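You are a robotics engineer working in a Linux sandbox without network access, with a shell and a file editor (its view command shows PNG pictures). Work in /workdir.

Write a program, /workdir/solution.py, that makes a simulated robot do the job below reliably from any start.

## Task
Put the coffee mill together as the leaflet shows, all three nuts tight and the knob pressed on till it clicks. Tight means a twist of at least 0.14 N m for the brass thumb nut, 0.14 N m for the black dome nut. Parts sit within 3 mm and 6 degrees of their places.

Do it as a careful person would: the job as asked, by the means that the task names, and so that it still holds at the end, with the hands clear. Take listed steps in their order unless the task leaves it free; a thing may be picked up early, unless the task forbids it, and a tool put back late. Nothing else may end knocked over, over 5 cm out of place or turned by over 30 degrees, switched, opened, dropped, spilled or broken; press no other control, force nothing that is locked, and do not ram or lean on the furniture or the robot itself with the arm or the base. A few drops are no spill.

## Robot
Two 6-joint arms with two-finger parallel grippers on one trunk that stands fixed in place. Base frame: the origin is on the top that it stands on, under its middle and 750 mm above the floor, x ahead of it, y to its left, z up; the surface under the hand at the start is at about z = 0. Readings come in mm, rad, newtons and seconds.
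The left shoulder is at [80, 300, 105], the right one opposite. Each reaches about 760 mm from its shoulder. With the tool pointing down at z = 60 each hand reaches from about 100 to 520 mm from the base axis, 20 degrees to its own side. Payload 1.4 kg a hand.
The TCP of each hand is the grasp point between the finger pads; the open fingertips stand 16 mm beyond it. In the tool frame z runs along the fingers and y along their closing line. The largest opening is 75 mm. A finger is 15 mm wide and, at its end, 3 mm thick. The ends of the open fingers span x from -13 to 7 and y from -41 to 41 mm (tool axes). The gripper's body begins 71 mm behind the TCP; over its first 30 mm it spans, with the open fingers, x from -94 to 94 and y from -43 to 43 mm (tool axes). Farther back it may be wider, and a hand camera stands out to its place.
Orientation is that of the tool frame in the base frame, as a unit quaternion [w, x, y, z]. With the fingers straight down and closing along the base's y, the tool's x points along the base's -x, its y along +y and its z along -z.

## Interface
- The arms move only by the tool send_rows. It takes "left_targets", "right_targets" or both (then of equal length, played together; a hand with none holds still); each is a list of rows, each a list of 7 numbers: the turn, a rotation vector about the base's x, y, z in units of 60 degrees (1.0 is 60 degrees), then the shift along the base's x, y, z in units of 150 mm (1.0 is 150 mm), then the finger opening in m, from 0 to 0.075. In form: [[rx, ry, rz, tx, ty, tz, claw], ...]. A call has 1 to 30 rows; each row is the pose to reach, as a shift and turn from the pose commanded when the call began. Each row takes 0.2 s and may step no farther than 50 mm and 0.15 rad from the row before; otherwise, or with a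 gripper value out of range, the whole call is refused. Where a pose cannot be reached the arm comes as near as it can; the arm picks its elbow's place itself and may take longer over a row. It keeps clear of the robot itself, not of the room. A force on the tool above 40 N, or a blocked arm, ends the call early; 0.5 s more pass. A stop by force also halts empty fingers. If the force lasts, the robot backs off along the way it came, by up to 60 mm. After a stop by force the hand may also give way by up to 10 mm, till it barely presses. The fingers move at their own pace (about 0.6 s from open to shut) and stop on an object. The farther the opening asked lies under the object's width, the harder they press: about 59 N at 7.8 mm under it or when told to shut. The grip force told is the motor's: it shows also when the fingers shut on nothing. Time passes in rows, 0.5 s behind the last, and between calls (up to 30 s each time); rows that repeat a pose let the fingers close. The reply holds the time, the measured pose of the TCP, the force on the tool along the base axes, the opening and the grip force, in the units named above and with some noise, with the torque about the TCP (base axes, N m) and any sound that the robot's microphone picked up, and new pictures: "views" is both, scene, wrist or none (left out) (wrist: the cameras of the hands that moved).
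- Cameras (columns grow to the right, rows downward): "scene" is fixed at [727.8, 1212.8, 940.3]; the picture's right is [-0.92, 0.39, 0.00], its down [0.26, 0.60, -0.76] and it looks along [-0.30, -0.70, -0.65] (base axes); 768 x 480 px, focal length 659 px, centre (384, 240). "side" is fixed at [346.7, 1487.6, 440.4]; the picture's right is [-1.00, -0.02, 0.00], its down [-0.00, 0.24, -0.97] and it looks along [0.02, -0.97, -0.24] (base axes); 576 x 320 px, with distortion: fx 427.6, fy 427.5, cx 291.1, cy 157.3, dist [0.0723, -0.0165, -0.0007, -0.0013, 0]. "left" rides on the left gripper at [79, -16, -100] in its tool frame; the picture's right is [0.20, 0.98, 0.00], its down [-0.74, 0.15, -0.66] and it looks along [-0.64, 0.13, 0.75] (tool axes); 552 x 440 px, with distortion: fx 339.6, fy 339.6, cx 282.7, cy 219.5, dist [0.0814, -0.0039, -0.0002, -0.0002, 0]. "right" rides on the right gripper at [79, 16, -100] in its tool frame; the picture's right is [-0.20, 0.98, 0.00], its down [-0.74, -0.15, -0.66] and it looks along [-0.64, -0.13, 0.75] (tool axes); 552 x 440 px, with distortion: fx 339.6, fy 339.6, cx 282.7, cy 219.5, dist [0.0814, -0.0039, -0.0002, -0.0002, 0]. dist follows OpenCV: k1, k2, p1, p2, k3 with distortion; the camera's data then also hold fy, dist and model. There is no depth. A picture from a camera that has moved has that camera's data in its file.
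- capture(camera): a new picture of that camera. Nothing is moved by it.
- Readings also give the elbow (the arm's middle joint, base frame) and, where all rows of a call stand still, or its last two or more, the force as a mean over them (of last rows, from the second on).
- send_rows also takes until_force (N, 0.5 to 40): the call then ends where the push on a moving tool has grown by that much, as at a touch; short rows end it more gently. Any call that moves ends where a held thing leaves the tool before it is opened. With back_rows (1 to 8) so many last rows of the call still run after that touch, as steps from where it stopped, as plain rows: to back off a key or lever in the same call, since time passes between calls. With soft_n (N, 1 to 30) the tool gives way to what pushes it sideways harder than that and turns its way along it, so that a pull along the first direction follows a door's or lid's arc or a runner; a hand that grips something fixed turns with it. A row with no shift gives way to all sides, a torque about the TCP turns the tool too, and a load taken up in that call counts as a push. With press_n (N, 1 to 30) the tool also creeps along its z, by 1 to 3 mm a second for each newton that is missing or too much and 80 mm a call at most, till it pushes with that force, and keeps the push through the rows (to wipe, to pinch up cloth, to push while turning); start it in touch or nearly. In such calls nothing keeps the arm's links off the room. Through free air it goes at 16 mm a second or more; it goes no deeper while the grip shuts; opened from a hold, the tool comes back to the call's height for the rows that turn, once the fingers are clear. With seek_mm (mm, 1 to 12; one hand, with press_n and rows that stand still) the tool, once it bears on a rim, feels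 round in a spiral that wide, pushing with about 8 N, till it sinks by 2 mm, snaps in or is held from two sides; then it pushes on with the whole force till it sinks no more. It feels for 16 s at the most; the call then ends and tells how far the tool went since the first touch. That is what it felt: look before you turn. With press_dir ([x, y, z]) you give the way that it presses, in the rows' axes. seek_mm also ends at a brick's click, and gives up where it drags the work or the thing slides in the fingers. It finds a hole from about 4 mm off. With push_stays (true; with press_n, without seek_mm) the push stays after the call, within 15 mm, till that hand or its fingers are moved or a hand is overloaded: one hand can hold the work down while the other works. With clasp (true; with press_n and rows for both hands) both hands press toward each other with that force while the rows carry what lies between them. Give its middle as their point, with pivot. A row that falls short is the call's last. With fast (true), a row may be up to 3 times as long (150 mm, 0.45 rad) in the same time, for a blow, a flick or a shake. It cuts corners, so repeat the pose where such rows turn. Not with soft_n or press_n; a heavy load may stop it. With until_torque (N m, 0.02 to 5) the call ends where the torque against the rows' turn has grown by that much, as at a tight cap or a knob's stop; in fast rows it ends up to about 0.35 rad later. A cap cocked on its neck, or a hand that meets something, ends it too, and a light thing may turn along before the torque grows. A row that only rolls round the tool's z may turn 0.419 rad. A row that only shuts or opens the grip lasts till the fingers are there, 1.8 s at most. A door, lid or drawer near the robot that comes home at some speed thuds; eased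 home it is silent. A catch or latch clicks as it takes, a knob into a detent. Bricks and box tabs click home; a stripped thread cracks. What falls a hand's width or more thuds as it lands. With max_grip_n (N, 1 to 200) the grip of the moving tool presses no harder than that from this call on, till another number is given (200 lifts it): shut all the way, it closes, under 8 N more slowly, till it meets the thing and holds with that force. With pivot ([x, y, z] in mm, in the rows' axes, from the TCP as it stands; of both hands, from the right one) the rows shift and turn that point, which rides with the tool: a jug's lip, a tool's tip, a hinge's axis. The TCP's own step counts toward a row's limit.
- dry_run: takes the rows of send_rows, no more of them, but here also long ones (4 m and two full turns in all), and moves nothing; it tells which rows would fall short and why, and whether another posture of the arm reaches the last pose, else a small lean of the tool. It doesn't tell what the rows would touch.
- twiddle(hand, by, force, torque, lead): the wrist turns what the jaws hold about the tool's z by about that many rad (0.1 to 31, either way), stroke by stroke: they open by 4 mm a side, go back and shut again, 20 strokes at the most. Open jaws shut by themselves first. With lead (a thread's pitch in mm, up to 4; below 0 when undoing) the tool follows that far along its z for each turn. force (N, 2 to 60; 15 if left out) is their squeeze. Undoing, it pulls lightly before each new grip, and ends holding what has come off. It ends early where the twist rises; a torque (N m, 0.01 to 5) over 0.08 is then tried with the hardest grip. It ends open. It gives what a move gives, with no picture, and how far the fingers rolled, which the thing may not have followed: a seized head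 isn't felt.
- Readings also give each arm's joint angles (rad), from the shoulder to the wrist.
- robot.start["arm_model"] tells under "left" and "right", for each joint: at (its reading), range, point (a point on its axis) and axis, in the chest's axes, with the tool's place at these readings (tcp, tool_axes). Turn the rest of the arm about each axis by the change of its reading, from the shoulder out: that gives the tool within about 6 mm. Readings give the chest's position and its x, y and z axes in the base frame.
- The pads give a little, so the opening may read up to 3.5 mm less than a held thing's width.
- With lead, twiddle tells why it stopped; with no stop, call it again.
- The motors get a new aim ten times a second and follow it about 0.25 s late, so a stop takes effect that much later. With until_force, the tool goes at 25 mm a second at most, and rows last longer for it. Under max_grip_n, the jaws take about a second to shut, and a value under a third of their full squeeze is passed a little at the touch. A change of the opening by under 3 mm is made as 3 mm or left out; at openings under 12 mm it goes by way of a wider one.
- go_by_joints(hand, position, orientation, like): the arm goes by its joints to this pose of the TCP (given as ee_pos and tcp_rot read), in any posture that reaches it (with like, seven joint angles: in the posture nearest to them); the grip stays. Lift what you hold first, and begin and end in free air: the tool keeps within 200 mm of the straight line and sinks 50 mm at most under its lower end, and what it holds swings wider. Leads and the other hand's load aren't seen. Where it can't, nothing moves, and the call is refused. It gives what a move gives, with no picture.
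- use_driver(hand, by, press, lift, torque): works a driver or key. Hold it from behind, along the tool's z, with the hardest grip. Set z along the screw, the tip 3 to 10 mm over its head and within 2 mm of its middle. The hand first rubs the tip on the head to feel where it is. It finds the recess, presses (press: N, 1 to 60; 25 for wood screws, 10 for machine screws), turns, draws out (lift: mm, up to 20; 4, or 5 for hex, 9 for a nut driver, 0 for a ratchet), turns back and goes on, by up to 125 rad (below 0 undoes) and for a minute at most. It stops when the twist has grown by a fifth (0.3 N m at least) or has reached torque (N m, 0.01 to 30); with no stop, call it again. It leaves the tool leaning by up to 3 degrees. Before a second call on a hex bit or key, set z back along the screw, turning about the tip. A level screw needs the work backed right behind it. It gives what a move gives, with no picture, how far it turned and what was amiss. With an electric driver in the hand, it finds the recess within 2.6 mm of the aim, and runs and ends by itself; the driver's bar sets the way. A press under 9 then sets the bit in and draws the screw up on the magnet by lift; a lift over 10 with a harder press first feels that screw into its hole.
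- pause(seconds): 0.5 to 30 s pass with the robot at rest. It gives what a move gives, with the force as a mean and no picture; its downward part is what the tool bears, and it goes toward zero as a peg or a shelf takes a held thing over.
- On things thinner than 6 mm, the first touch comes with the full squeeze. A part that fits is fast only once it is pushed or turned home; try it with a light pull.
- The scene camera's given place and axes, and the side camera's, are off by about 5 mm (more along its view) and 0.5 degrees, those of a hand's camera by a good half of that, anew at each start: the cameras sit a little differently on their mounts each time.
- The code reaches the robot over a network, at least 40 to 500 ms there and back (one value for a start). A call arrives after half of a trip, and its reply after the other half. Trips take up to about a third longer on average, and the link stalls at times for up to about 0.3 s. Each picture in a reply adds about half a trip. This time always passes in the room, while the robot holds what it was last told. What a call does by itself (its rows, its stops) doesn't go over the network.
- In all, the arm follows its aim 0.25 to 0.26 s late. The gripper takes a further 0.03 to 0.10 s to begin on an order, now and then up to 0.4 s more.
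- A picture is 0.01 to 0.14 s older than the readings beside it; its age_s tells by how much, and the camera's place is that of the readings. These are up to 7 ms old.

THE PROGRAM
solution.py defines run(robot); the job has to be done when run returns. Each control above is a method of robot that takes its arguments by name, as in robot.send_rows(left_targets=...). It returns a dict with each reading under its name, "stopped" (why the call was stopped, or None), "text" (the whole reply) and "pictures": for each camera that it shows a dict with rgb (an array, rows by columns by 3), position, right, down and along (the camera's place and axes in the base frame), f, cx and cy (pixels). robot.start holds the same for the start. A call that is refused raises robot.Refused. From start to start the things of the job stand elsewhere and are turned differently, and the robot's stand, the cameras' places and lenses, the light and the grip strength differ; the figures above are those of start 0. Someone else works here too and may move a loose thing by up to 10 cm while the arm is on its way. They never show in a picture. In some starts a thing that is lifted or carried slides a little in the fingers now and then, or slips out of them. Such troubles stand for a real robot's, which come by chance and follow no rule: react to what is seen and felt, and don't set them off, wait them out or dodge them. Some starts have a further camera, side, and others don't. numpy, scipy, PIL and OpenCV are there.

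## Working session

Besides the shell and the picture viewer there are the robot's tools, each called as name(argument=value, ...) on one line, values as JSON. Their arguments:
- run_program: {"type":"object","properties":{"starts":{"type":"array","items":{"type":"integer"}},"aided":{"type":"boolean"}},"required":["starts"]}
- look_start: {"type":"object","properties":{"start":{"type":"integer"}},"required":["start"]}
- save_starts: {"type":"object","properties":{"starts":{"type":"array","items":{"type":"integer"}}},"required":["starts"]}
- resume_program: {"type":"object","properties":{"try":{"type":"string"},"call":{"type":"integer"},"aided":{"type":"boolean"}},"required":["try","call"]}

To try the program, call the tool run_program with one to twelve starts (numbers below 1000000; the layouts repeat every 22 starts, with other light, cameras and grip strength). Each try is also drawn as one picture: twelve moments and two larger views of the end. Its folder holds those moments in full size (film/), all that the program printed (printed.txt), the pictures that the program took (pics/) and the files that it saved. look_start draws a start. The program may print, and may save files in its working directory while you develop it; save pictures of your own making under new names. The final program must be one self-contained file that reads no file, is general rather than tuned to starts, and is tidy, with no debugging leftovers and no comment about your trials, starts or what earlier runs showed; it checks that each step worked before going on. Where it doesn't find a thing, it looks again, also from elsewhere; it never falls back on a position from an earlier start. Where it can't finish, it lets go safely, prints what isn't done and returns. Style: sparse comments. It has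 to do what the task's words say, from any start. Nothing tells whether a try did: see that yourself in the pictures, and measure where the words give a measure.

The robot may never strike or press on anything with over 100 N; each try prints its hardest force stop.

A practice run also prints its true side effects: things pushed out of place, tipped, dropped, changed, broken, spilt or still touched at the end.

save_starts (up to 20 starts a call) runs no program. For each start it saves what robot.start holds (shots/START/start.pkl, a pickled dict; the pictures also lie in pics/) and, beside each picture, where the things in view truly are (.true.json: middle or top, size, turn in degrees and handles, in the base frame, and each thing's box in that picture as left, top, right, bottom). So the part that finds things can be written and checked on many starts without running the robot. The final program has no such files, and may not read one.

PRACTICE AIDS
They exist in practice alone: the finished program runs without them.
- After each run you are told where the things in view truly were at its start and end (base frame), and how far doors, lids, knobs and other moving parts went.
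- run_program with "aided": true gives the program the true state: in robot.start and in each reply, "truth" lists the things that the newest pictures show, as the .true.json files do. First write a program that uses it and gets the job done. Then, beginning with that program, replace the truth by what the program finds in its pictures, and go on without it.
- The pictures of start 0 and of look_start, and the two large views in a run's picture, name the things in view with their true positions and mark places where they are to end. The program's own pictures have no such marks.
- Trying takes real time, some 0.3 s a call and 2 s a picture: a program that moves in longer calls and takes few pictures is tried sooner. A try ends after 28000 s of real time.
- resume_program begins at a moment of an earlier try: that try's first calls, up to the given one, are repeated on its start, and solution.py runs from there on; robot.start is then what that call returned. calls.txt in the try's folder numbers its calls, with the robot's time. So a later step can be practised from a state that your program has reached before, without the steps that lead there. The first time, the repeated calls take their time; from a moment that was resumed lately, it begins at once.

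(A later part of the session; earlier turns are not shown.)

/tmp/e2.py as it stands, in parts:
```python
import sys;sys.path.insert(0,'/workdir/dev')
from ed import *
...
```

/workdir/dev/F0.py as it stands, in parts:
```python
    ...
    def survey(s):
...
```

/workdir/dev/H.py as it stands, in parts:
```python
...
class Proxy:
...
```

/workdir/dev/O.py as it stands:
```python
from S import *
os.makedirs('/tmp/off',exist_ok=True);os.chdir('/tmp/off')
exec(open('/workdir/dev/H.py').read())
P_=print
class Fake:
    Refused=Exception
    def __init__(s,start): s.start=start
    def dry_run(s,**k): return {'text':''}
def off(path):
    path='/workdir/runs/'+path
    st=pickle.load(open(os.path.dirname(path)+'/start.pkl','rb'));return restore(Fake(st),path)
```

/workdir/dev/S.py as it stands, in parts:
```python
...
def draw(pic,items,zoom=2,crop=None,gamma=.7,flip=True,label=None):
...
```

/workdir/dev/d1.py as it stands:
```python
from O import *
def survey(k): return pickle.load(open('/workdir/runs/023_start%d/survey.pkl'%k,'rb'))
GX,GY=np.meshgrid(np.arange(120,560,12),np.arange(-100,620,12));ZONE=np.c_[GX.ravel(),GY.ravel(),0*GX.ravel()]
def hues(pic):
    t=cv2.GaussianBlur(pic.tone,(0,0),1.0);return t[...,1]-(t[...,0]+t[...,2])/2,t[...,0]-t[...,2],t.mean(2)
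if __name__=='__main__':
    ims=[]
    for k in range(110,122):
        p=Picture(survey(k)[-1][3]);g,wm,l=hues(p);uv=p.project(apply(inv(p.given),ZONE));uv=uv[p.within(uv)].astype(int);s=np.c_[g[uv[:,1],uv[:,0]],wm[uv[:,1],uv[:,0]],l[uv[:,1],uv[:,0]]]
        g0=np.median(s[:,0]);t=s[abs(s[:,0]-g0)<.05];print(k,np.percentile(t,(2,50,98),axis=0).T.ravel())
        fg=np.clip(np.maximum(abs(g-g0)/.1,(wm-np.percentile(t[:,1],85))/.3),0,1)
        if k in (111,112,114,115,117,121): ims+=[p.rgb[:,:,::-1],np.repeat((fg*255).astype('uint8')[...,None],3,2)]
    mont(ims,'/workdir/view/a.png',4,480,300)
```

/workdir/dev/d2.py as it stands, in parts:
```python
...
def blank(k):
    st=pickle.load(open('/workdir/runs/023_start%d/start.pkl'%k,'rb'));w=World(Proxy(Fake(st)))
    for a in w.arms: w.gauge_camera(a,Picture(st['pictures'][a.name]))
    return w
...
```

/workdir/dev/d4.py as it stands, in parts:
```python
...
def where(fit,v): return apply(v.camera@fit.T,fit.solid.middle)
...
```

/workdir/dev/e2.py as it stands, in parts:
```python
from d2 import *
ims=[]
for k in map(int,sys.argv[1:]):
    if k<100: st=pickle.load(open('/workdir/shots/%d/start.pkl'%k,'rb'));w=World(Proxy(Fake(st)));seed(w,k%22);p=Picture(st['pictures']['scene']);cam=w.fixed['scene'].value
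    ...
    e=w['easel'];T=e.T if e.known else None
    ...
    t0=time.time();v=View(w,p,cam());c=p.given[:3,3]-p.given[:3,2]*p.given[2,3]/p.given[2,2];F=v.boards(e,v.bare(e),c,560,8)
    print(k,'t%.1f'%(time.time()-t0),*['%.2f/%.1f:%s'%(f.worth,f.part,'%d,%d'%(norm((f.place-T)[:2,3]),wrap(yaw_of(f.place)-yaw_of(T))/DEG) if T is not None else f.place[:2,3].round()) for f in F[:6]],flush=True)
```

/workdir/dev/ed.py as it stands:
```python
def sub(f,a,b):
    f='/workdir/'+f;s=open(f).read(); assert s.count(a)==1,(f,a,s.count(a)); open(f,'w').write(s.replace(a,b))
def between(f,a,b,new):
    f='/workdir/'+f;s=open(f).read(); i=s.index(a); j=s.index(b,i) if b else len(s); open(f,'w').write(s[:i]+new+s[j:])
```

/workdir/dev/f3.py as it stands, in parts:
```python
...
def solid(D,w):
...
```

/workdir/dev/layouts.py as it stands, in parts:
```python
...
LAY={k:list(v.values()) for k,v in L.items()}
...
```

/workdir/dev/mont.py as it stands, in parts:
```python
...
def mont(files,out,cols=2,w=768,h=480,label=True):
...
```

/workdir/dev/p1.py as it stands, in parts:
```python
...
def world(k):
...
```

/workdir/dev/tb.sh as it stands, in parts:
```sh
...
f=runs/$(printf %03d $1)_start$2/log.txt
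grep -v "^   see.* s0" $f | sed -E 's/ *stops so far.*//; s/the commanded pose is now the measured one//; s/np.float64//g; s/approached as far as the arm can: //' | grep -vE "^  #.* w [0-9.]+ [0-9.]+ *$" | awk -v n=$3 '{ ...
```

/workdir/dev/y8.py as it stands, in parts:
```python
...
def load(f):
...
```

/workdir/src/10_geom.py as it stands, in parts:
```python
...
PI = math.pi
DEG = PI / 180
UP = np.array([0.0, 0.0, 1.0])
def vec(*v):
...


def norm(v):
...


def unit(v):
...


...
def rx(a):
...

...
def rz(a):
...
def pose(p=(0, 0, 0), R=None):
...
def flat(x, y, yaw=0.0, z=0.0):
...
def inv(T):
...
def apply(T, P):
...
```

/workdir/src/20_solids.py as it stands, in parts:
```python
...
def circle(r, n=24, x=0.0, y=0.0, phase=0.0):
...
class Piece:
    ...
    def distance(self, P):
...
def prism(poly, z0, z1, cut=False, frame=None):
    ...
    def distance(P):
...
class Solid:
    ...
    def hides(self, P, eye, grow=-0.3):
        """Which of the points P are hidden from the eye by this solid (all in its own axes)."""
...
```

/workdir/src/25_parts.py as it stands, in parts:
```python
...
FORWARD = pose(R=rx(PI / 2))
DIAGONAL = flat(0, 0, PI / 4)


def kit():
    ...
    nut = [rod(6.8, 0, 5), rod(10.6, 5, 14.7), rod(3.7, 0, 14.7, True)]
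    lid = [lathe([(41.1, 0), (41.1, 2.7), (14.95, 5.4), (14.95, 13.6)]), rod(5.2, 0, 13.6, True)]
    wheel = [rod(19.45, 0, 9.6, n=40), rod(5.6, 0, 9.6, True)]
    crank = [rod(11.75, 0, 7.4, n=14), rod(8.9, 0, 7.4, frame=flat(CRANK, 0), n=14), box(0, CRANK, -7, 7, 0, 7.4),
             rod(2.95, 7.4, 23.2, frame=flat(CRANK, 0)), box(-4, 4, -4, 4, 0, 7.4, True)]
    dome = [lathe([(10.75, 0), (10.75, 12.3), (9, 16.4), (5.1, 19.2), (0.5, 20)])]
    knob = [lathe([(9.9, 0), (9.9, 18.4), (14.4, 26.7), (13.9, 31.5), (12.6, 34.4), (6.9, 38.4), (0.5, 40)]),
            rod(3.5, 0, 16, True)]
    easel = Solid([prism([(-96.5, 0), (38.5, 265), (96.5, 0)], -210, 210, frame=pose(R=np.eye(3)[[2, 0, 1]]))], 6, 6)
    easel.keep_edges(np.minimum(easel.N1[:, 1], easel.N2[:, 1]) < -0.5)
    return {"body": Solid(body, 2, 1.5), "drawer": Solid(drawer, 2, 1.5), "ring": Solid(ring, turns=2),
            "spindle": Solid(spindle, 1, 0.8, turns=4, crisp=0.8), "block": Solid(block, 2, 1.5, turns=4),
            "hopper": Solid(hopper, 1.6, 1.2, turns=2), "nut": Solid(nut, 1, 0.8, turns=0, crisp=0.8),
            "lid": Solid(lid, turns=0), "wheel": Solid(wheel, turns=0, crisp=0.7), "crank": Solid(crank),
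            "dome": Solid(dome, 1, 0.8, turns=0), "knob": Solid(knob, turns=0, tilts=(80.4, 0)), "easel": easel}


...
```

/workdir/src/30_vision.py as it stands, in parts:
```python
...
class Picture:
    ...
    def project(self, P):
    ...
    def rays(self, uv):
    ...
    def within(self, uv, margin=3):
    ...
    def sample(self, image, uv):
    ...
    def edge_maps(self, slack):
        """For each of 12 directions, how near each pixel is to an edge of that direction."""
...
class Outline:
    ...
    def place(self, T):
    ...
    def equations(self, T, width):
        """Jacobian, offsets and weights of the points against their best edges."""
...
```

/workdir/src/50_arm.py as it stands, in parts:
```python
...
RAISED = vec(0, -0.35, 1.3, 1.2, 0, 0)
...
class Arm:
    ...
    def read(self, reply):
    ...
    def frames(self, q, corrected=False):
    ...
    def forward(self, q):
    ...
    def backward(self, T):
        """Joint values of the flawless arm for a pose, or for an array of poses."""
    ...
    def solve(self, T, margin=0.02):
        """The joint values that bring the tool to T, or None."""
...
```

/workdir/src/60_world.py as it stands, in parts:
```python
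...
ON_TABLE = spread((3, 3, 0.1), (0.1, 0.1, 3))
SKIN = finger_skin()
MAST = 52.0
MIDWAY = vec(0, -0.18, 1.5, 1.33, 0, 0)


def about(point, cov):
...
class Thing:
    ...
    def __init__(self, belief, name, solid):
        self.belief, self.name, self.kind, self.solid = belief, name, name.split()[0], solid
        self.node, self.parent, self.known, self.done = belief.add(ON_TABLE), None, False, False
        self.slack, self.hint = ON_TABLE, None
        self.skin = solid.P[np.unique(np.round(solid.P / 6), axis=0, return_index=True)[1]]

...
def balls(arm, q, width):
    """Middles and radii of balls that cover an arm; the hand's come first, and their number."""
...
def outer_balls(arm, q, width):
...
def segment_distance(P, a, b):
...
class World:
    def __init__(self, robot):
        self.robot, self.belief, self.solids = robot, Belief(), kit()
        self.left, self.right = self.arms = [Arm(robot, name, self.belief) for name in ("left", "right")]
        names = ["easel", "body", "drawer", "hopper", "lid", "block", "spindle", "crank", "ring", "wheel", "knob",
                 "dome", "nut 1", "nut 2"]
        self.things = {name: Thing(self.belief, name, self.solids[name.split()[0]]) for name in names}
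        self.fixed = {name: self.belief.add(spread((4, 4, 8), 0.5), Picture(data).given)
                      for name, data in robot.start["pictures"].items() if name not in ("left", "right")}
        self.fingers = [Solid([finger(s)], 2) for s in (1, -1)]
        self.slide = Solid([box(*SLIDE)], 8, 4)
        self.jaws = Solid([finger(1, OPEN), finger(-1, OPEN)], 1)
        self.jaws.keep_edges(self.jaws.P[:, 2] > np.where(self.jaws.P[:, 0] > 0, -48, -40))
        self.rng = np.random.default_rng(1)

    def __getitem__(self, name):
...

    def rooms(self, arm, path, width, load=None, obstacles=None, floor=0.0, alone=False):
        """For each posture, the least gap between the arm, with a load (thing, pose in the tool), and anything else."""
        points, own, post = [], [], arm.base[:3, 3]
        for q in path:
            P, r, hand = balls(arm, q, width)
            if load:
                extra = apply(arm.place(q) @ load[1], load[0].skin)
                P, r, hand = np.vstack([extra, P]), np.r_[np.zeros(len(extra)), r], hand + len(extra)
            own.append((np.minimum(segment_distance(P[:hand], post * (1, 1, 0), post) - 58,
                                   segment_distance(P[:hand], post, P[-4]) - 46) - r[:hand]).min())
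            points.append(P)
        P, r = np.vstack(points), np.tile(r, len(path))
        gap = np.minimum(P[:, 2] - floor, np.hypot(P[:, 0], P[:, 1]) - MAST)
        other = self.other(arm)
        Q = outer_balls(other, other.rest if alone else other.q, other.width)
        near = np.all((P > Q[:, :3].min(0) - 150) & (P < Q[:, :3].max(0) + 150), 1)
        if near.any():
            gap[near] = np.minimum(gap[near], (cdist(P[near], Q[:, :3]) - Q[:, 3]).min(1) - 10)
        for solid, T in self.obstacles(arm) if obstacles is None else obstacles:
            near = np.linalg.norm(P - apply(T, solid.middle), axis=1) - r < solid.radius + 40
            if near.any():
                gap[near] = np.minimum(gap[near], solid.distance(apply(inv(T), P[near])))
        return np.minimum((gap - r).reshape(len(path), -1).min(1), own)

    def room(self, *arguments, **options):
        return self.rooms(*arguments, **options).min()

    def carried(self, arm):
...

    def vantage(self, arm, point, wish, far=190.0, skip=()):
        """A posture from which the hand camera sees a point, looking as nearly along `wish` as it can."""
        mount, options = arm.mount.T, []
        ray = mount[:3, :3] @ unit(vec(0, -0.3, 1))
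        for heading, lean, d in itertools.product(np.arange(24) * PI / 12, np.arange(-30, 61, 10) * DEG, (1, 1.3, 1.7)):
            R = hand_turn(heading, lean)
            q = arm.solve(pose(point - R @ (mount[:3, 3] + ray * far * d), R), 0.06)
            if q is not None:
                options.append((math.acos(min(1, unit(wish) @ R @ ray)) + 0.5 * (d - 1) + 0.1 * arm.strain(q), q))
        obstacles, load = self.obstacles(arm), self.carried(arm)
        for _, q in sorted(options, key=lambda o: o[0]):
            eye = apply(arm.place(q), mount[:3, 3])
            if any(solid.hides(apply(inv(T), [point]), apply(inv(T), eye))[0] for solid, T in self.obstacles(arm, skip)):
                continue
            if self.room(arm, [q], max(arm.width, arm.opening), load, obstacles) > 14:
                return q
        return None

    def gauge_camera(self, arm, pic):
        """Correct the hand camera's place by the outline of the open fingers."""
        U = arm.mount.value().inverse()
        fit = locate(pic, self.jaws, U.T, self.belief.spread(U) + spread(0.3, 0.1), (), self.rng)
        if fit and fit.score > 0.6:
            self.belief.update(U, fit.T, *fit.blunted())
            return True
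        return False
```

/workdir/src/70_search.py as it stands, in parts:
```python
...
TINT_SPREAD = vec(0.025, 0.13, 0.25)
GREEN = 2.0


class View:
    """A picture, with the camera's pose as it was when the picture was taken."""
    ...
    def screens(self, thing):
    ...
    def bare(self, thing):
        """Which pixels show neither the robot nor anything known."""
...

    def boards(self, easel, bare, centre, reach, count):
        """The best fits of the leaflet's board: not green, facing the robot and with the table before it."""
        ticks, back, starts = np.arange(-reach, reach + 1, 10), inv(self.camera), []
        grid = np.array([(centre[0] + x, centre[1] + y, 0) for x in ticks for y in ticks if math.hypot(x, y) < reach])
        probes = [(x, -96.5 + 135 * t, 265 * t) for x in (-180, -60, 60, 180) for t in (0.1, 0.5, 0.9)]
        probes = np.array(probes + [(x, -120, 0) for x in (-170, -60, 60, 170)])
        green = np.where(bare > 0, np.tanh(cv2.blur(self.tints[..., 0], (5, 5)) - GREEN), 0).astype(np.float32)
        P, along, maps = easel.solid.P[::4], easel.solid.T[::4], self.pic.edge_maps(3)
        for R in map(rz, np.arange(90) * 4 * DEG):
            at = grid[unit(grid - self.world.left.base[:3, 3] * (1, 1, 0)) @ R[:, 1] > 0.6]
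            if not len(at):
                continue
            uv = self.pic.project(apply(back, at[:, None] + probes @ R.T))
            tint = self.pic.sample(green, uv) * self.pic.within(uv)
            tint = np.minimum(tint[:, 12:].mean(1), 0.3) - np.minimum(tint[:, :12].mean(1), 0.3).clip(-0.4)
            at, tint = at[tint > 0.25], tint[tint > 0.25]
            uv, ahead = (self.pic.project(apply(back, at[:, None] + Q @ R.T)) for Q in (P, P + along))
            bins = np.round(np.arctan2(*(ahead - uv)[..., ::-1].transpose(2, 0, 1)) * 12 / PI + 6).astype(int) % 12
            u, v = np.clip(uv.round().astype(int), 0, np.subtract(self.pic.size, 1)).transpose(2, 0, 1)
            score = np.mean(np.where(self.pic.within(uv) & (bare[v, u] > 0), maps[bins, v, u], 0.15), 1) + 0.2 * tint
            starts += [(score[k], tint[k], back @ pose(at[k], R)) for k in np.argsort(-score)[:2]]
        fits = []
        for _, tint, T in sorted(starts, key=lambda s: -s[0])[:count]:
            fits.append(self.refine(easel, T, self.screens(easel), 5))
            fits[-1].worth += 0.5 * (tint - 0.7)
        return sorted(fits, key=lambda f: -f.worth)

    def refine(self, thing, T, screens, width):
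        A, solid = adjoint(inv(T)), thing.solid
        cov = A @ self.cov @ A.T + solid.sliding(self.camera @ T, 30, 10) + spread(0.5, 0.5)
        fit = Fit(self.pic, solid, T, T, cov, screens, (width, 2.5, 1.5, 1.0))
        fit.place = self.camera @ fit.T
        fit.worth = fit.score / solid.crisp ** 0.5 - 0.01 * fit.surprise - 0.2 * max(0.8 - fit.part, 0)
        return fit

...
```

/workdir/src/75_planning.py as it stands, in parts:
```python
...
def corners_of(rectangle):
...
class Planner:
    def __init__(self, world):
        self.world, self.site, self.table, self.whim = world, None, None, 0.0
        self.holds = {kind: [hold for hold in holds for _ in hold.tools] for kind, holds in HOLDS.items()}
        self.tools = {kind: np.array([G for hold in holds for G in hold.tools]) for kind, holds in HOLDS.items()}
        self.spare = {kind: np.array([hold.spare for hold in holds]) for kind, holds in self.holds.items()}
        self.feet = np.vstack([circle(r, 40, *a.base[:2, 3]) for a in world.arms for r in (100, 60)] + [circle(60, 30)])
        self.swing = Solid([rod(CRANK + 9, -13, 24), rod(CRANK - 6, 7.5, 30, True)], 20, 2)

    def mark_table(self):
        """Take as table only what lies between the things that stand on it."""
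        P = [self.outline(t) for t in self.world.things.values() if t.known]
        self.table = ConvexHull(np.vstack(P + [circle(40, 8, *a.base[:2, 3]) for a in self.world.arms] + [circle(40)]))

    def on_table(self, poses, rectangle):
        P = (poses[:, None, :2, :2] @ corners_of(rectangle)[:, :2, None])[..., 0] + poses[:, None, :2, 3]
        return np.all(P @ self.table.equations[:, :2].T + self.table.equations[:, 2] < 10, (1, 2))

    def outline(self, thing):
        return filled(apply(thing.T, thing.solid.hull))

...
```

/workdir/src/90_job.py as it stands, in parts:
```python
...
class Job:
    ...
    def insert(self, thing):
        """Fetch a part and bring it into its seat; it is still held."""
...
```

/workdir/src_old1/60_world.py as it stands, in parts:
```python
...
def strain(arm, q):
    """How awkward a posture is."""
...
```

View /workdir/view/a.png

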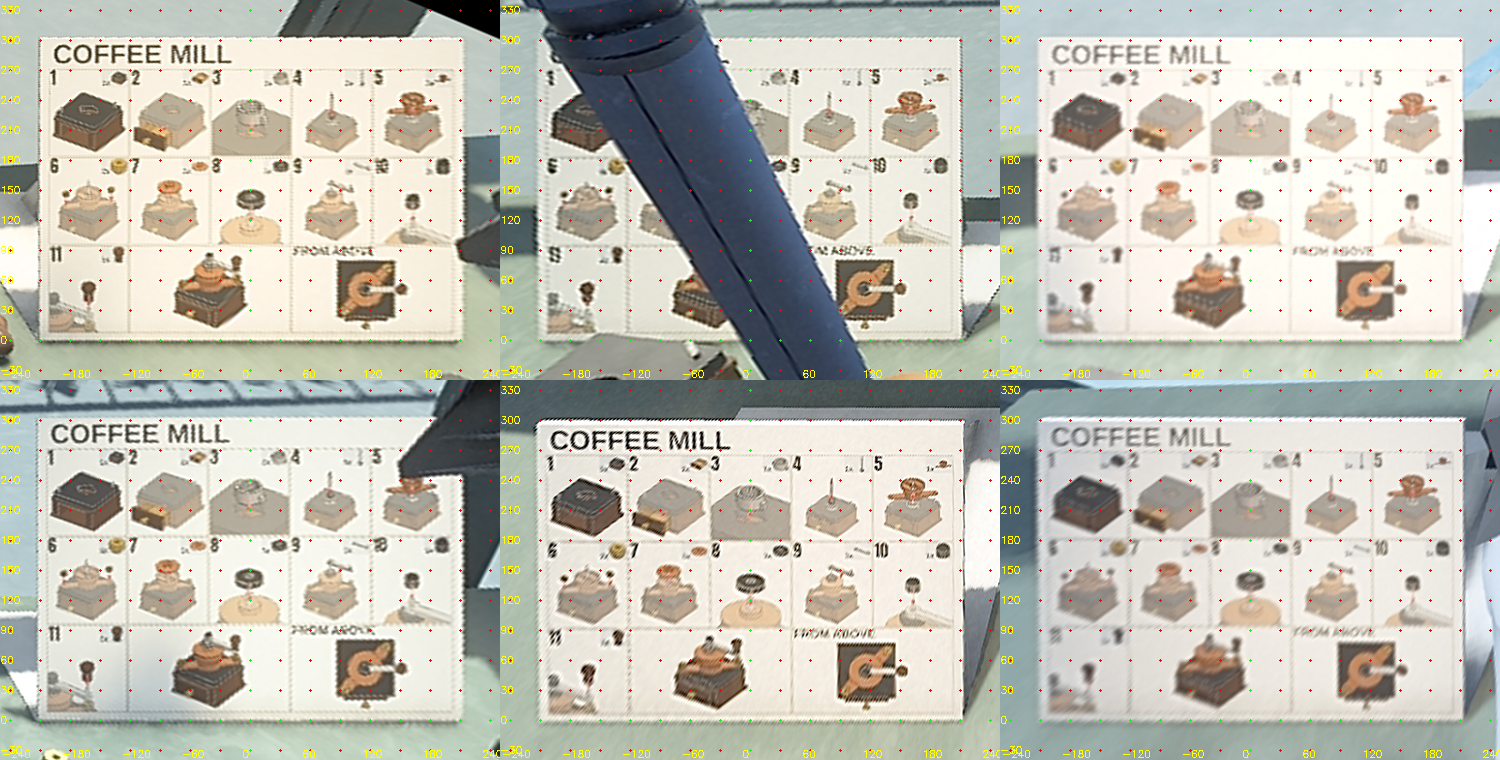

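```bash
cd /workdir && cat > /tmp/e.py <<'E'
import sys;sys.path.insert(0,'/workdir/dev')
from ed import *
sub('src/25_parts.py','prism([(-96.5, 0), (38.5, 265), (96.5, 0)], -210, 210, frame=pose(R=np.eye(3)[[2, 0, 1]]))], 6, 6)','prism([(-95, 0), (56.5, 262.5), (96.5, 0)], -212, 212, frame=pose(R=np.eye(3)[[2, 0, 1]]))], 6, 6)')
sub('src/25_parts.py','DIAGONAL = flat(0, 0, PI / 4)\n','DIAGONAL = flat(0, 0, PI / 4)\nBOARD = pose((0, -95, 0), rx(60 * DEG))\n')
between('src/70_search.py','    def boards(self','    def refine(self','''    def boards(self, easel, bare, centre, reach, count):
        """The best fits of the leaflet: not green, with its dark drawings and with the table before it."""
        pic, back, ticks, starts = self.pic, inv(self.camera), np.arange(-reach, reach + 1, 10), []
        grid = np.array([(centre[0] + x, centre[1] + y, 0) for x in ticks for y in ticks if math.hypot(x, y) < reach])
        probes = np.vstack([apply(BOARD, np.c_[DRAWINGS + BLANKS, np.zeros(12)]), [(x, -120, 0) for x in (-150, 0, 150)]])
        tints = np.where(bare[..., None] > 0, cv2.blur(self.tints, (7, 7)), np.nan).astype(np.float32)
        P, along, maps = easel.solid.P[::4], easel.solid.T[::4], pic.edge_maps(3)
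        for R in map(rz, np.arange(90) * 4 * DEG):
            at = grid[unit(grid - self.world.left.base[:3, 3] * (1, 1, 0)) @ R[:, 1] > 0.5]
            if not len(at):
                continue
            uv = pic.project(apply(back, at[:, None] + probes @ R.T))
            green, _, light = np.where(pic.within(uv), np.moveaxis(pic.sample(tints, uv), 2, 0), np.nan)
            green = np.nan_to_num(np.tanh(green - GREEN))
            darker = np.nan_to_num(np.tanh(light[:, 3:12].reshape(-1, 3, 3) - light[:, :3, None] - 0.5)).mean((1, 2))
            look = darker + np.minimum(green[:, 12:].mean(1), 0.3) - np.maximum(green[:, 3:12].mean(1), -0.3)
            at, look = at[look > 0.4], look[look > 0.4]
            uv, ahead = (pic.project(apply(back, at[:, None] + Q @ R.T)) for Q in (P, P + along))
            bins = np.round(np.arctan2(*(ahead - uv)[..., ::-1].transpose(2, 0, 1)) * 12 / PI + 6).astype(int) % 12
            u, v = np.clip(uv.round().astype(int), 0, np.subtract(pic.size, 1)).transpose(2, 0, 1)
            score = np.mean(np.where(pic.within(uv) & (bare[v, u] > 0), maps[bins, v, u], 0.15), 1) + 0.3 * look
            starts += [(score[k], look[k], back @ pose(at[k], R)) for k in np.argsort(-score)[:2]]
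        fits = []
        for _, look, T in sorted(starts, key=lambda s: -s[0])[:count]:
            fits.append(self.refine(easel, T, self.screens(easel), 4))
            fits[-1].worth += 0.5 * (look - 1.2)
        return sorted(fits, key=lambda f: -f.worth)

''')
sub('src/70_search.py','GREEN = 2.0\n','''GREEN = 2.0
DRAWINGS = [(-162, 217), (-40, 42), (115, 48)]
BLANKS = [(-175, 258), (-100, 258), (-110, 170), (-105, 45), (25, 45), (-90, 75), (60, 45), (185, 25), (180, 80)]
''')
E
python /tmp/e.py; cd dev; sed -i 's/for f in F\[:6\]/for f in F[:1]+[f for f in F if norm((f.place-F[0].place)[:2,3])>40][:2]/' e2.py
(OMP_NUM_THREADS=1 python e2.py $(seq 0 25) > /tmp/a.txt &  OMP_NUM_THREADS=1 python e2.py $(seq 26 39) $(seq 110 121) > /tmp/b.txt; wait); cat /tmp/a.txt /tmp/b.txt | cut -d' ' -f1,3- | paste - - -
```

```text
0 0.96/1.0:10,0	1 1.09/0.9:[590. 375.]	2 0.95/1.0:4,0
3 0.95/0.9:4,0	4 0.71/0.8:9,0	5 1.11/1.0:7,0
6 0.55/1.0:14,0	7 0.81/1.0:33,-2	8 1.10/1.0:16,0
9 1.14/1.0:2,0 0.43/0.8:99,5	10 0.73/0.9:5,0	11 0.86/0.8:11,0
12 0.94/1.0:4,0	13 1.14/1.0:8,0	14 0.83/0.9:3,0
15 1.05/0.7:5,0	16 0.61/1.0:7,0 0.49/0.8:166,2 0.28/0.9:128,8	17 0.84/0.8:6,0
18 1.10/0.9:[557. 520.]	19 1.11/1.0:13,0	20 1.08/0.9:2,0
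21 0.86/1.0:51,0 0.51/1.0:11,3	22 1.14/1.0:7,0	23 1.00/0.9:[588. 392.]
24 1.05/1.0:13,0	25 0.50/1.0:25,0 0.42/1.0:87,-5 0.34/1.0:25,3	26 0.70/0.9:6,1 0.58/0.9:142,-2 0.47/0.9:167,-3
27 1.06/1.0:5,0	28 0.25/1.0:12,0 -0.10/1.0:565,168 -0.18/1.0:63,-9	29 0.74/1.0:12,0
30 1.03/1.0:10,0	31 1.03/1.0:11,0	32 1.13/1.0:2,0
33 0.87/0.8:12,0	34 0.90/0.9:7,0	35 1.11/1.0:10,0
36 0.64/0.9:10,0 0.32/0.8:197,73	37 1.04/0.9:15,0	38 0.69/0.8:1,0
39 0.82/0.9:23,0	110 1.08/1.0:10,0 0.16/0.9:144,-5 0.16/1.0:161,10	111 0.99/1.0:[593. 360.] 0.42/0.7:[601. 536.] 0.34/0.8:[602. 539.]
112 0.70/1.0:17,0 0.27/1.0:747,69 0.22/0.9:768,77	113 1.15/1.0:8,0 0.18/0.8:81,8	114 1.12/0.9:6,0
115 0.62/1.0:10,0 0.26/0.9:658,93 0.14/1.0:258,26	116 0.52/1.0:3,0	117 1.13/1.0:9,0
118 1.10/1.0:15,0	119 1.15/1.0:8,0 0.33/0.8:82,7 0.32/0.8:82,7	120 1.02/1.0:2,0
121 1.15/0.9:15,0		
```

```bash
cd /workdir/dev; cat >> e2.py <<'E'
    ims.append(draw(p,[(e.solid,F[0].T)],1.3,120,flip=False,label=k))
mont(ims,'/workdir/view/a.png',4,480,400)
E
OMP_NUM_THREADS=1 python e2.py 21 25 28 7 16 116 115 6 >/dev/null
```

```text
(no output)
```

View /workdir/view/a.png

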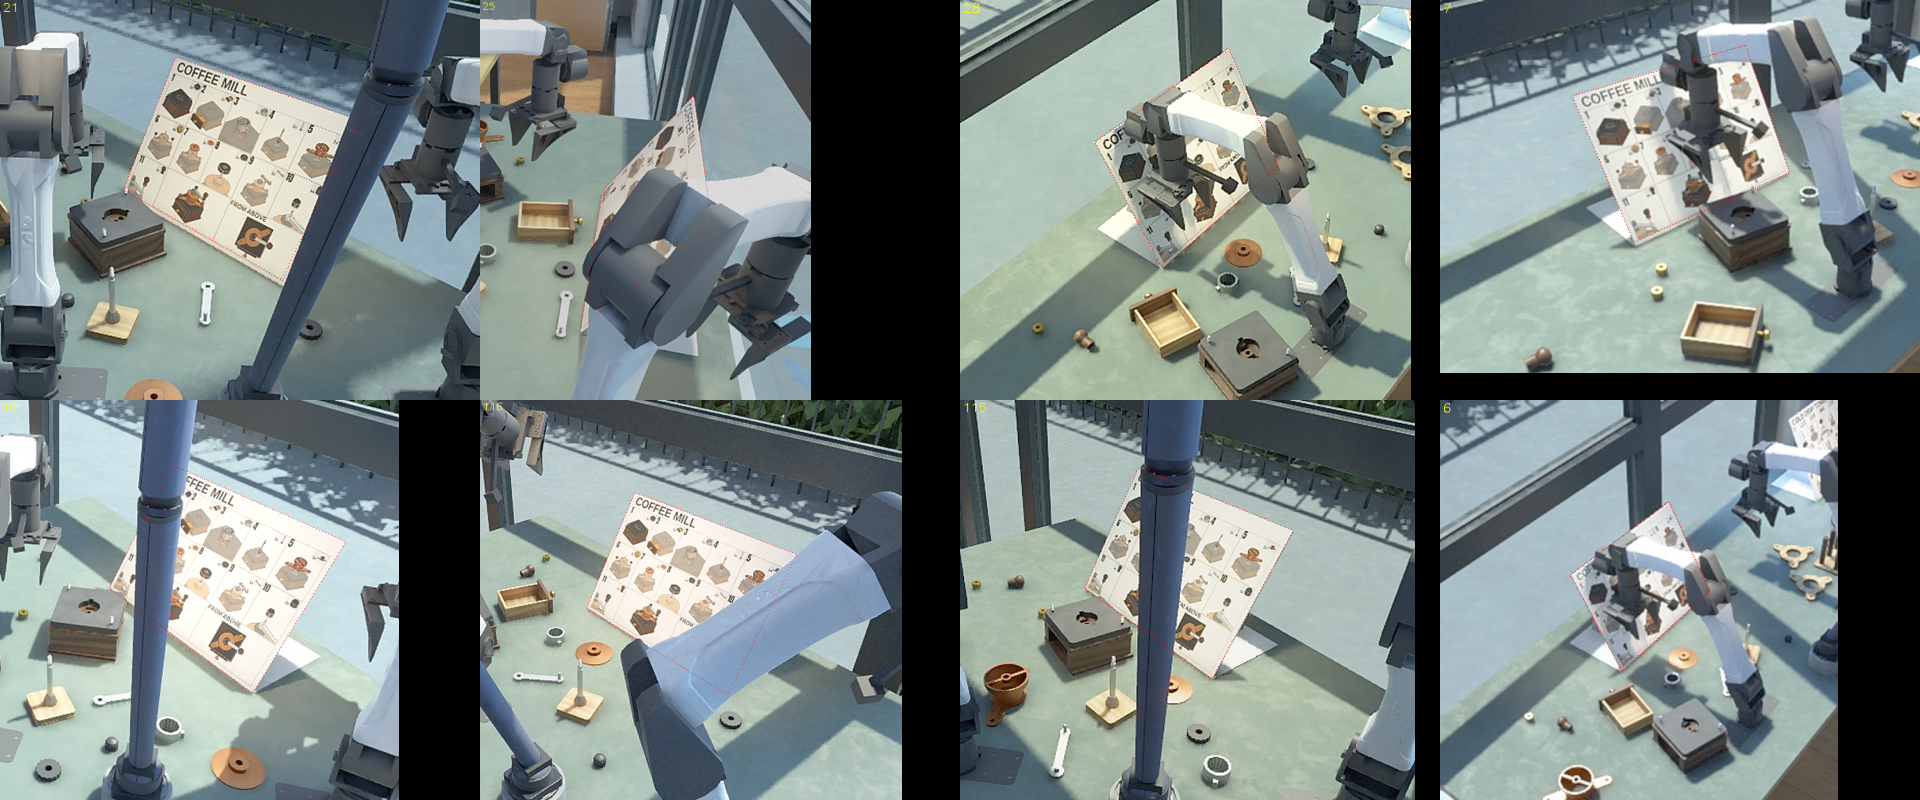

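```bash
cd /workdir; grep -h "meet" runs/028_*/log.txt | sed -E 's/ F \[.*\] T \[[^]]*\]//; s/stops so far.*//' | cut -c1-330 | head -12; cd dev; cat > e4.py <<'E'
from O import *
import glob
for f in sorted(glob.glob('/workdir/runs/028_*/arm.pkl')):
    d=os.path.dirname(f);L=open(d+'/log.txt').read().split('\n');ns=[int(l.split()[0][1:]) for l in L if 'meet' in l]
    if not ns: continue
    w=World(Proxy(Fake(pickle.load(open(d+'/start.pkl','rb')))))
    for r in pickle.load(open(f,'rb')):
        if r[0] in ns[:2]:
            a=w.left if r[1]=='left' else w.right;P,rr,h=balls(a,r[5],40);m=np.hypot(P[:,0],P[:,1])-rr;k=m.argmin()
            print(d[-3:],r[0],r[1],'at',r[5],'goal',r[4][-1],'mast %.0f'%m[k],P[k].round(),k-h,'room %.0f'%w.room(a,[r[5]],40,None,[],alone=True))
E
OMP_NUM_THREADS=1 python e4.py
```

```text
  #104 send t212 n13 l [-11.9, 185.2, 71.2] w 61.2 0.0  left hand out of reach, approached as far as the arm can: row 8 (row 8: the arm would meet the robot's body; short by 5.0 mm and 0.0 rad)
  #109 send t218 n2 l [-12.3, 183.7, 72.9] w 61.2 0.2  left hand out of reach, approached as far as the arm can: row 1 (row 1: the arm would meet the robot's body; short by 6.0 mm and 0.017 rad)
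  #125 send t242 n6 l [-9.6, 190.3, 29.6] w 61.9 0.1  left hand out of reach, approached as far as the arm can: row 5 (row 5: the arm would meet the robot's body; short by 6.0 mm and 0.0 rad)
  #518 send t926 n4 l [-12.9, 215.1, 53.9] w 59.1 0.2  left hand out of reach, approached as far as the arm can: row 2 (row 2: the arm would meet the robot's body; short by 7.0 mm and 0.0 rad)
  #604 send t1164 n29 r [-126.6, -97.3, 274.1] w 45.1 0.0  right hand out of reach, approached as far as the arm can: row 20 (row 20: the arm would meet the robot's body; short by 23.0 mm and 0.087 rad)
  #606 send t1166 n10 r [-126.5, -97.2, 274.1] w 45.1 0.0  right hand out of reach, approached as far as the arm can: row 1 (row 1: the arm would meet the robot's body; short by 27.0 mm and 0.105 rad)
  #607 send t1167 n10 r [-126.5, -97.2, 274.0] w 45.1 0.0  right hand out of reach, approached as far as the arm can: row 1 (row 1: the arm would meet the robot's body; short by 27.0 mm and 0.105 rad)
  #608 send t1168 n11 r [-126.2, -97.1, 275.0] w 45.1 0.0  right hand out of reach, approached as far as the arm can: row 2 (row 2: the arm would meet the robot's body; short by 7.0 mm and 0.0 rad)
  #627 send t1215 n30 r [-122.4, -44.4, 198.5] w 20.6 55.4  right hand out of reach, approached as far as the arm can: row 8 (row 8: the arm would meet the robot's body; short by 24.0 mm and 0.052 rad)
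  #629 send t1218 n30 r [-122.4, -44.4, 198.9] w 20.6 54.5  right hand out of reach, approached as far as the arm can: row 1 (row 1: the arm would meet the robot's body; short by 25.0 mm and 0.087 rad)
  #631 send t1224 n30 r [-121.9, -44.8, 198.7] w 20.6 54.6  right hand out of reach, approached as far as the arm can: row 1 (row 1: the arm would meet the robot's body; short by 26.0 mm and 0.122 rad)
  #633 send t1226 n8 r [-120.9, -46.0, 199.5] w 20.6 55.1  right hand out of reach, approached as far as the arm can: row 2 (row 2: the arm would meet the robot's body; short by 5.0 mm and 0.0 rad)
230 606 right at [ 2.15 -0.2   1.46  1.31  0.26 -0.04] goal [ 2.16  0.15  1.91  1.11 -0.04  0.84] mast 82 [-95. -65. 471.] -1 room 30
```

```bash
cd /workdir/dev; cat > e4.py <<'E'
from d2 import *
ims=[]
for k in (112,117,116):
    p=Picture(survey(k)[13][3]);im=p.rgb[:,:,::-1].copy()
    for z in range(0,800,100):
        for u,v in p.project(apply(inv(p.given),np.c_[circle(52,40),np.full(40,z)])).astype(int): cv2.circle(im,(int(u),int(v)),0,(0,0,255),-1)
        cv2.putText(im,str(z),(int(u)+5,int(v)),0,.4,(0,255,255))
    ims.append(im)
mont(ims,'/workdir/view/a.png',3,640,400)
w=blank(112)
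for a,q in ((w.right,vec(2.15,-.2,1.46,1.31,.26,-.04)),):
    print([f[:3,3].round() for f in a.frames(q)])
for p in ((-122.4,-44.4,198.5),): print(p)
E
OMP_NUM_THREADS=1 python e4.py; grep -n "^  #62[0-7]" ../runs/028_start230/log.txt | cut -c1-120 | head -3
```

```text
[array([  60., -300.,  105.]), array([  49., -283.,  105.]), array([  78., -327.,  364.]), array([ -40., -147.,  496.]), array([ -62., -114.,  434.]), array([ -62., -114.,  434.]), array([-126.,  -97.,  275.])]
(-122.4, -44.4, 198.5)
457:  #627 send t1215 n30 r [-122.4, -44.4, 198.5] F [1.7, -0.7, -2.6] T [0.01, 0.08, 0.03] w 20.6 55.4  right hand out 
```

View /workdir/view/a.png

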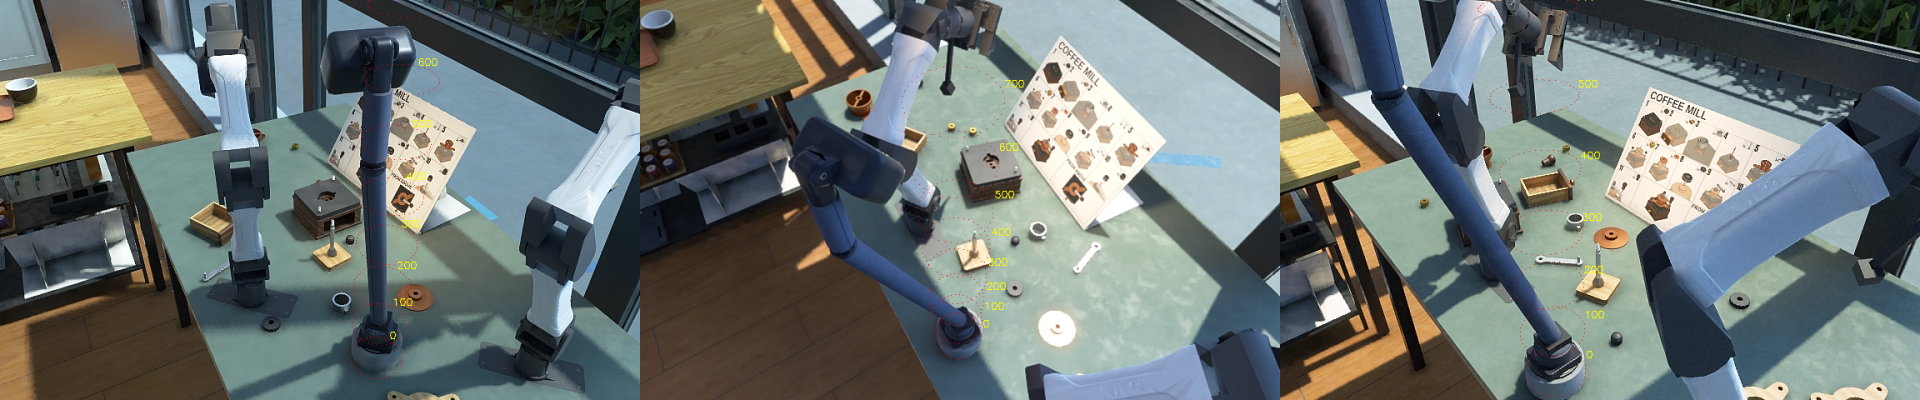

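```bash
cd /workdir/dev; cat > e4.py <<'E'
from d2 import *
for k,pts in ((117,[(240,297),(252,198),(378,385)]),(116,[(130,116),(325,410)])):
    p=Picture(survey(k)[13][3]);c=p.given[:3,3]
    for uv in pts:
        r=p.given[:3,:3]@p.rays(uv);print(k,(c-r*c[1]/r[1]).round())
E
OMP_NUM_THREADS=1 python e4.py
```

```text
117 [-159.    0.  539.]
117 [-120.    0.  670.]
117 [-4.  0. 92.]
116 [-164.    0.  541.]
116 [-5.  0. 77.]
```

```bash
cd /workdir; python - <<'E'
import sys;sys.path.insert(0,'dev')
import layouts,numpy as np,collections
OURS=('coffee mill body','grounds drawer','ring burr','burr spindle','copper hopper','hopper lid','grind wheel','steel crank','brass thumb nut','black dome nut','crank knob','leaflet','spindle block')
for k in range(22):
    L=layouts.LAY[k];P=np.array([x['centre'][:2] for x in L if x['name'] in OURS and x['name']!='leaflet']);b=[x['centre'][:2] for x in L if x['name']==OURS[0]][0]
    print(k,P.min(0).round().astype(int),P.max(0).round().astype(int),'far from body %d'%np.linalg.norm(P-b,axis=1).max(),[(x['name'][:12],np.round(x['centre']).astype(int).tolist()) for x in L if x['name'] not in OURS][:3])
E
```

```text
0 [ 15 -66] [690 561] far from body 442 []
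1 [34 11] [441 725] far from body 422 [('ring shelf', [341, -270, 6]), ('wooden pilla', [228, -280, 60]), ('wooden pilla', [228, -330, 60])]
2 [ -3 -49] [701 577] far from body 448 []
3 [-94 -61] [593 560] far from body 474 []
4 [-6  5] [474 719] far from body 370 [('ring shelf', [341, -320, 6]), ('wooden pilla', [176, -330, 60]), ('ring shelf', [218, -215, 6])]
5 [ -35 -103] [618 464] far from body 482 [('ring shelf', [-92, -361, 6])]
6 [ 49 -94] [506 734] far from body 611 [('ring shelf', [341, -370, 6]), ('wooden pilla', [228, -380, 60]), ('wooden pilla', [228, -430, 60])]
7 [ 95 -95] [369 789] far from body 476 [('ring shelf', [341, -370, 6]), ('wooden pilla', [228, -380, 60]), ('wooden pilla', [228, -430, 60])]
8 [  16 -121] [701 612] far from body 534 [('ring shelf', [-92, -361, 6])]
9 [  88 -113] [775 554] far from body 605 [('ring shelf', [-92, -361, 6])]
10 [ -77 -145] [708 572] far from body 490 [('ring shelf', [-92, -361, 6]), ('ring shelf', [-104, -200, 6])]
11 [68 23] [411 792] far from body 401 [('ring shelf', [341, -270, 6]), ('wooden pilla', [228, -280, 60]), ('wooden pilla', [228, -330, 60])]
12 [ 64 -32] [348 918] far from body 482 [('ring shelf', [341, -270, 6]), ('wooden pilla', [228, -280, 60]), ('wooden pilla', [228, -330, 60])]
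13 [  52 -146] [728 482] far from body 468 []
14 [  97 -110] [397 740] far from body 575 [('ring shelf', [341, -370, 6]), ('wooden pilla', [228, -380, 60]), ('wooden pilla', [228, -430, 60])]
15 [ 141 -436] [421 480] far from body 524 [('ring shelf', [218, -565, 6]), ('ring shelf', [341, -670, 6])]
16 [  24 -145] [668 548] far from body 405 [('ring shelf', [-92, -361, 6])]
17 [-1 14] [392 821] far from body 471 [('ring shelf', [341, -320, 6]), ('wooden pilla', [228, -330, 60]), ('wooden pilla', [228, -380, 60])]
18 [69 50] [401 902] far from body 526 [('wooden pilla', [228, -280, 60]), ('ring shelf', [341, -170, 6]), ('wooden pilla', [228, -230, 60])]
19 [-34 -99] [797 531] far from body 518 []
20 [115 -25] [351 871] far from body 478 [('ring shelf', [341, -270, 6]), ('wooden pilla', [228, -280, 60]), ('wooden pilla', [228, -330, 60])]
21 [  37 -112] [685 617] far from body 429 [('ring shelf', [-92, -290, 6])]
```

```bash
cd /workdir/dev; cat > e5.py <<'E'
from p1 import *
w=world(0);print(w.left.lo,w.left.hi,w.left.forward(RAISED)[:3,3],w.left.forward(MIDWAY)[:3,3])
r0=World.rooms
World.rooms=lambda s,arm,path,width,load=None,obstacles=None,floor=119.,alone=False:r0(s,arm,path,width,load,obstacles,floor,alone)
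for t in w.things.values(): t.known=False
a=w.left
for r in (110,150,200,300,400,500,600,700,780):
    p=a.base[:3,3]*(1,1,0)+r*rz(.3)[:,0]+10*UP;t0=time.time()
    q=w.vantage(a,p,rz(.3)[:,0]-3*UP,200)
    if q is None: print(r,None);continue
    e=apply(a.place(q),a.mount.T[:3,3]);print(r,q,'dist %.0f elev %.0f'%(norm(e-p),math.asin((e-p)[2]/norm(e-p))/DEG),'%.2f'%(time.time()-t0))
E
OMP_NUM_THREADS=1 python e5.py
```

```text
[-3.02 -1.54  0.03 -1.54 -1.54 -2.06] [2.58 2.06 3.05 1.54 1.54 2.06] [330.84 300.   376.  ] [329.79 300.   251.1 ]
110 None
150 None
200 [-0.05 -0.24  1.98  1.46  0.17 -1.26] dist 260 elev 75 0.23
300 [ 0.08  0.2   1.55  1.47  0.16 -1.12] dist 260 elev 75 0.22
400 [ 0.13  0.42  1.26  1.44  0.17 -1.7 ] dist 260 elev 75 0.21
500 [ 0.28  0.27  1.27  1.26 -0.01 -0.02] dist 340 elev 46 0.14
600 [ 0.29  0.36  1.29  0.97 -0.01 -0.02] dist 340 elev 36 0.12
700 None
780 None
```

```bash
cd /workdir && cat > /tmp/e.py <<'E'
import sys;sys.path.insert(0,'/workdir/dev')
from ed import *
W='src/60_world.py'
between(W,'    def vantage(self','    def gauge_camera','''    def vantage(self, arm, point, wish, far=190.0, skip=()):
        """A posture from which the hand camera sees a point, looking as nearly along `wish` as it can."""
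        n, noise = 12000, self.rng.normal
        ways = unit(unit(wish) + noise(size=(n, 3)) * self.rng.uniform(0, 0.7, (n, 1)))
        sides, times = unit(np.cross(ways, noise(size=(n, 3)))), 1 + np.abs(noise(0, 0.8, n))
        C = np.tile(np.eye(4), (n, 1, 1))
        C[:, :3] = np.stack([sides, np.cross(ways, sides), ways, point - ways * far * times[:, None]], 2)
        T = C @ inv(arm.mount.T @ pose(R=rx(GAZE)))
        cost = np.arccos(np.minimum(ways @ unit(wish), 1)) + 0.5 * times + 0.4 * T[:, 2, 2]
        cost += 0.15 * arm.strain(arm.backward(T))
        obstacles, load, blinds = self.obstacles(arm), self.carried(arm), self.obstacles(arm, skip)
        cost[(ways[:, 2] > -0.35) | (T[:, 2, 3] < self.floor() + 25)] = np.inf
        for k in np.argsort(cost)[:min(250, np.isfinite(cost).sum())]:
            if not any(solid.hides(apply(inv(at), [point]), apply(inv(at), C[k, :3, 3]))[0] for solid, at in blinds):
                q = arm.solve(T[k], 0.05)
                if q is not None and self.room(arm, [q], max(arm.width, arm.opening), load, obstacles) > 14:
                    return q
        return None

''')
sub(W,'MAST = 52.0\n','MAST = 52.0\nMAST_LINE = vec(0, 0, 70), vec(-162, 0, 540)\nGAZE = 0.29\n')
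between(W,'    def rooms(self','    def room(self','''    def floor(self):
        """The height up to which things may stand that haven't been found."""
        return max([t.height for t in self.things.values() if not t.known and t.name != "easel"], default=0.0)

    def rooms(self, arm, path, width, load=None, obstacles=None, floor=None, alone=False):
        """For each posture, the least gap between the arm, with a load (thing, pose in the tool), and all else."""
        points, own, post = [], [], arm.base[:3, 3]
        for q in path:
            P, r, hand = balls(arm, q, width)
            if load:
                extra = apply(arm.place(q) @ load[1], load[0].skin)
                P, r, hand = np.vstack([extra, P]), np.r_[np.zeros(len(extra)), r], hand + len(extra)
            own.append((np.minimum(segment_distance(P[:hand], post * (1, 1, 0), post) - 66,
                                   segment_distance(P[:hand], post, P[-4]) - 48) - r[:hand]).min())
            points.append(P)
        P, r = np.vstack(points), np.tile(r, len(path))
        gap = np.minimum(np.hypot(P[:, 0], P[:, 1]), segment_distance(P, *MAST_LINE)) - MAST
        gap = np.minimum(gap, P[:, 2] - (self.floor() if floor is None else floor))
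        if self.table is not None:
            gap = np.minimum(gap, np.maximum(170 - self.beyond_table(P), P[:, 2] - 135))
        other = self.other(arm)
        Q = outer_balls(other, other.rest if alone else other.q, other.width)
        near = np.all((P > Q[:, :3].min(0) - 150) & (P < Q[:, :3].max(0) + 150), 1)
        if near.any():
            gap[near] = np.minimum(gap[near], (cdist(P[near], Q[:, :3]) - Q[:, 3]).min(1) - 10)
        for solid, T in self.obstacles(arm) if obstacles is None else obstacles:
            near = np.linalg.norm(P - apply(T, solid.middle), axis=1) - r < solid.radius + 40
            if near.any():
                gap[near] = np.minimum(gap[near], solid.distance(apply(inv(T), P[near])))
        return np.minimum((gap - r).reshape(len(path), -1).min(1), own)

    def mark_table(self):
        """Take as the free table only what lies between the things that have been seen on it."""
        P = [apply(t.T, t.solid.hull)[:, :2] for t in self.things.values() if t.known]
        P += [circle(40, 8, *self.left.base[:2, 3]), circle(40)]
        self.table = ConvexHull(np.vstack(P + ([] if self.table is None else [self.table.points[self.table.vertices]])))

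    def beyond_table(self, P):
        return (P[..., :2] @ self.table.equations[:, :2].T + self.table.equations[:, 2]).max(-1)

''')
sub(W,'        self.rng = np.random.default_rng(1)\n','        self.rng, self.table = np.random.default_rng(1), None\n')
sub(W,'''        self.slack, self.hint = ON_TABLE, None
''','''        self.slack, self.hint, self.fast = ON_TABLE, None, False
        self.height = solid.hi[2] + 14 * (name == "spindle")
''')
P='src/75_planning.py'
between(P,'    def mark_table','    def outline','''    def on_table(self, poses, rectangle):
        P = (poses[:, None, :2, :2] @ corners_of(rectangle)[:, :2, None])[..., 0] + poses[:, None, :2, 3]
        return np.all(self.world.beyond_table(P) < 10, 1)

''')
sub(P,'self.world, self.site, self.table, self.whim = world, None, None, 0.0','self.world, self.site, self.whim = world, None, 0.0')
E
python /tmp/e.py; cd dev; sed -i '/^r0=/d;/^World.rooms=/d' e5.py; OMP_NUM_THREADS=1 python e5.py
```

```text
[-3.02 -1.54  0.03 -1.54 -1.54 -2.06] [2.58 2.06 3.05 1.54 1.54 2.06] [330.84 300.   376.  ] [329.79 300.   251.1 ]
110 None
150 None
200 [ 0.31 -0.12  1.85  1.48 -0.04 -0.1 ] dist 263 elev 69 0.02
300 [ 0.75  0.08  1.69  1.4  -0.43  0.49] dist 280 elev 72 0.03
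400 [ 0.68  0.34  1.39  1.35 -0.47  0.73] dist 285 elev 71 0.04
500 [ 0.65  0.57  1.11  1.27 -0.54  1.1 ] dist 288 elev 71 0.03
600 [ 0.57  0.74  0.86  1.15 -0.49  1.63] dist 294 elev 73 0.02
700 [ 0.5   0.81  0.66  1.05 -0.4   1.92] dist 351 elev 67 0.01
780 [ 0.53  0.8   0.8   0.74 -0.51  1.97] dist 384 elev 57 0.01
```

```bash
cd /workdir && grep -n "GAZE\|def floor\|def mark_table\|def beyond_table" src/*.py && cat > /tmp/e.py <<'E'
import sys;sys.path.insert(0,'/workdir/dev')
from ed import *
W='src/60_world.py'
sub(W,'''        cost[(ways[:, 2] > -0.35) | (T[:, 2, 3] < self.floor() + 25)] = np.inf
''','''        cramped = np.linalg.norm(np.stack([C, T])[..., :2, 3] - arm.base[:2, 3], axis=2).min(0) < 110
        cost[cramped | (ways[:, 2] > -0.35) | (T[:, 2, 3] < self.floor() + 25)] = np.inf
''')
E
python /tmp/e.py; cd dev; OMP_NUM_THREADS=1 python e5.py
```

```text
src/60_world.py:8:GAZE = 0.29
src/60_world.py:145:    def floor(self):
src/60_world.py:176:    def mark_table(self):
src/60_world.py:182:    def beyond_table(self, P):
src/60_world.py:351:        T = C @ inv(arm.mount.T @ pose(R=rx(GAZE)))
[-3.02 -1.54  0.03 -1.54 -1.54 -2.06] [2.58 2.06 3.05 1.54 1.54 2.06] [330.84 300.   376.  ] [329.79 300.   251.1 ]
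110 None
150 None
200 [ 0.47 -0.18  1.89  1.46 -0.12  0.21] dist 266 elev 69 0.03
300 [ 0.75  0.08  1.69  1.4  -0.43  0.49] dist 280 elev 72 0.03
400 [ 0.68  0.34  1.39  1.35 -0.47  0.73] dist 285 elev 71 0.03
500 [ 0.65  0.57  1.11  1.27 -0.54  1.1 ] dist 288 elev 71 0.02
600 [ 0.57  0.74  0.86  1.15 -0.49  1.63] dist 294 elev 73 0.02
700 [ 0.5   0.81  0.66  1.05 -0.4   1.92] dist 351 elev 67 0.01
780 [ 0.53  0.8   0.8   0.74 -0.51  1.97] dist 384 elev 57 0.01
```

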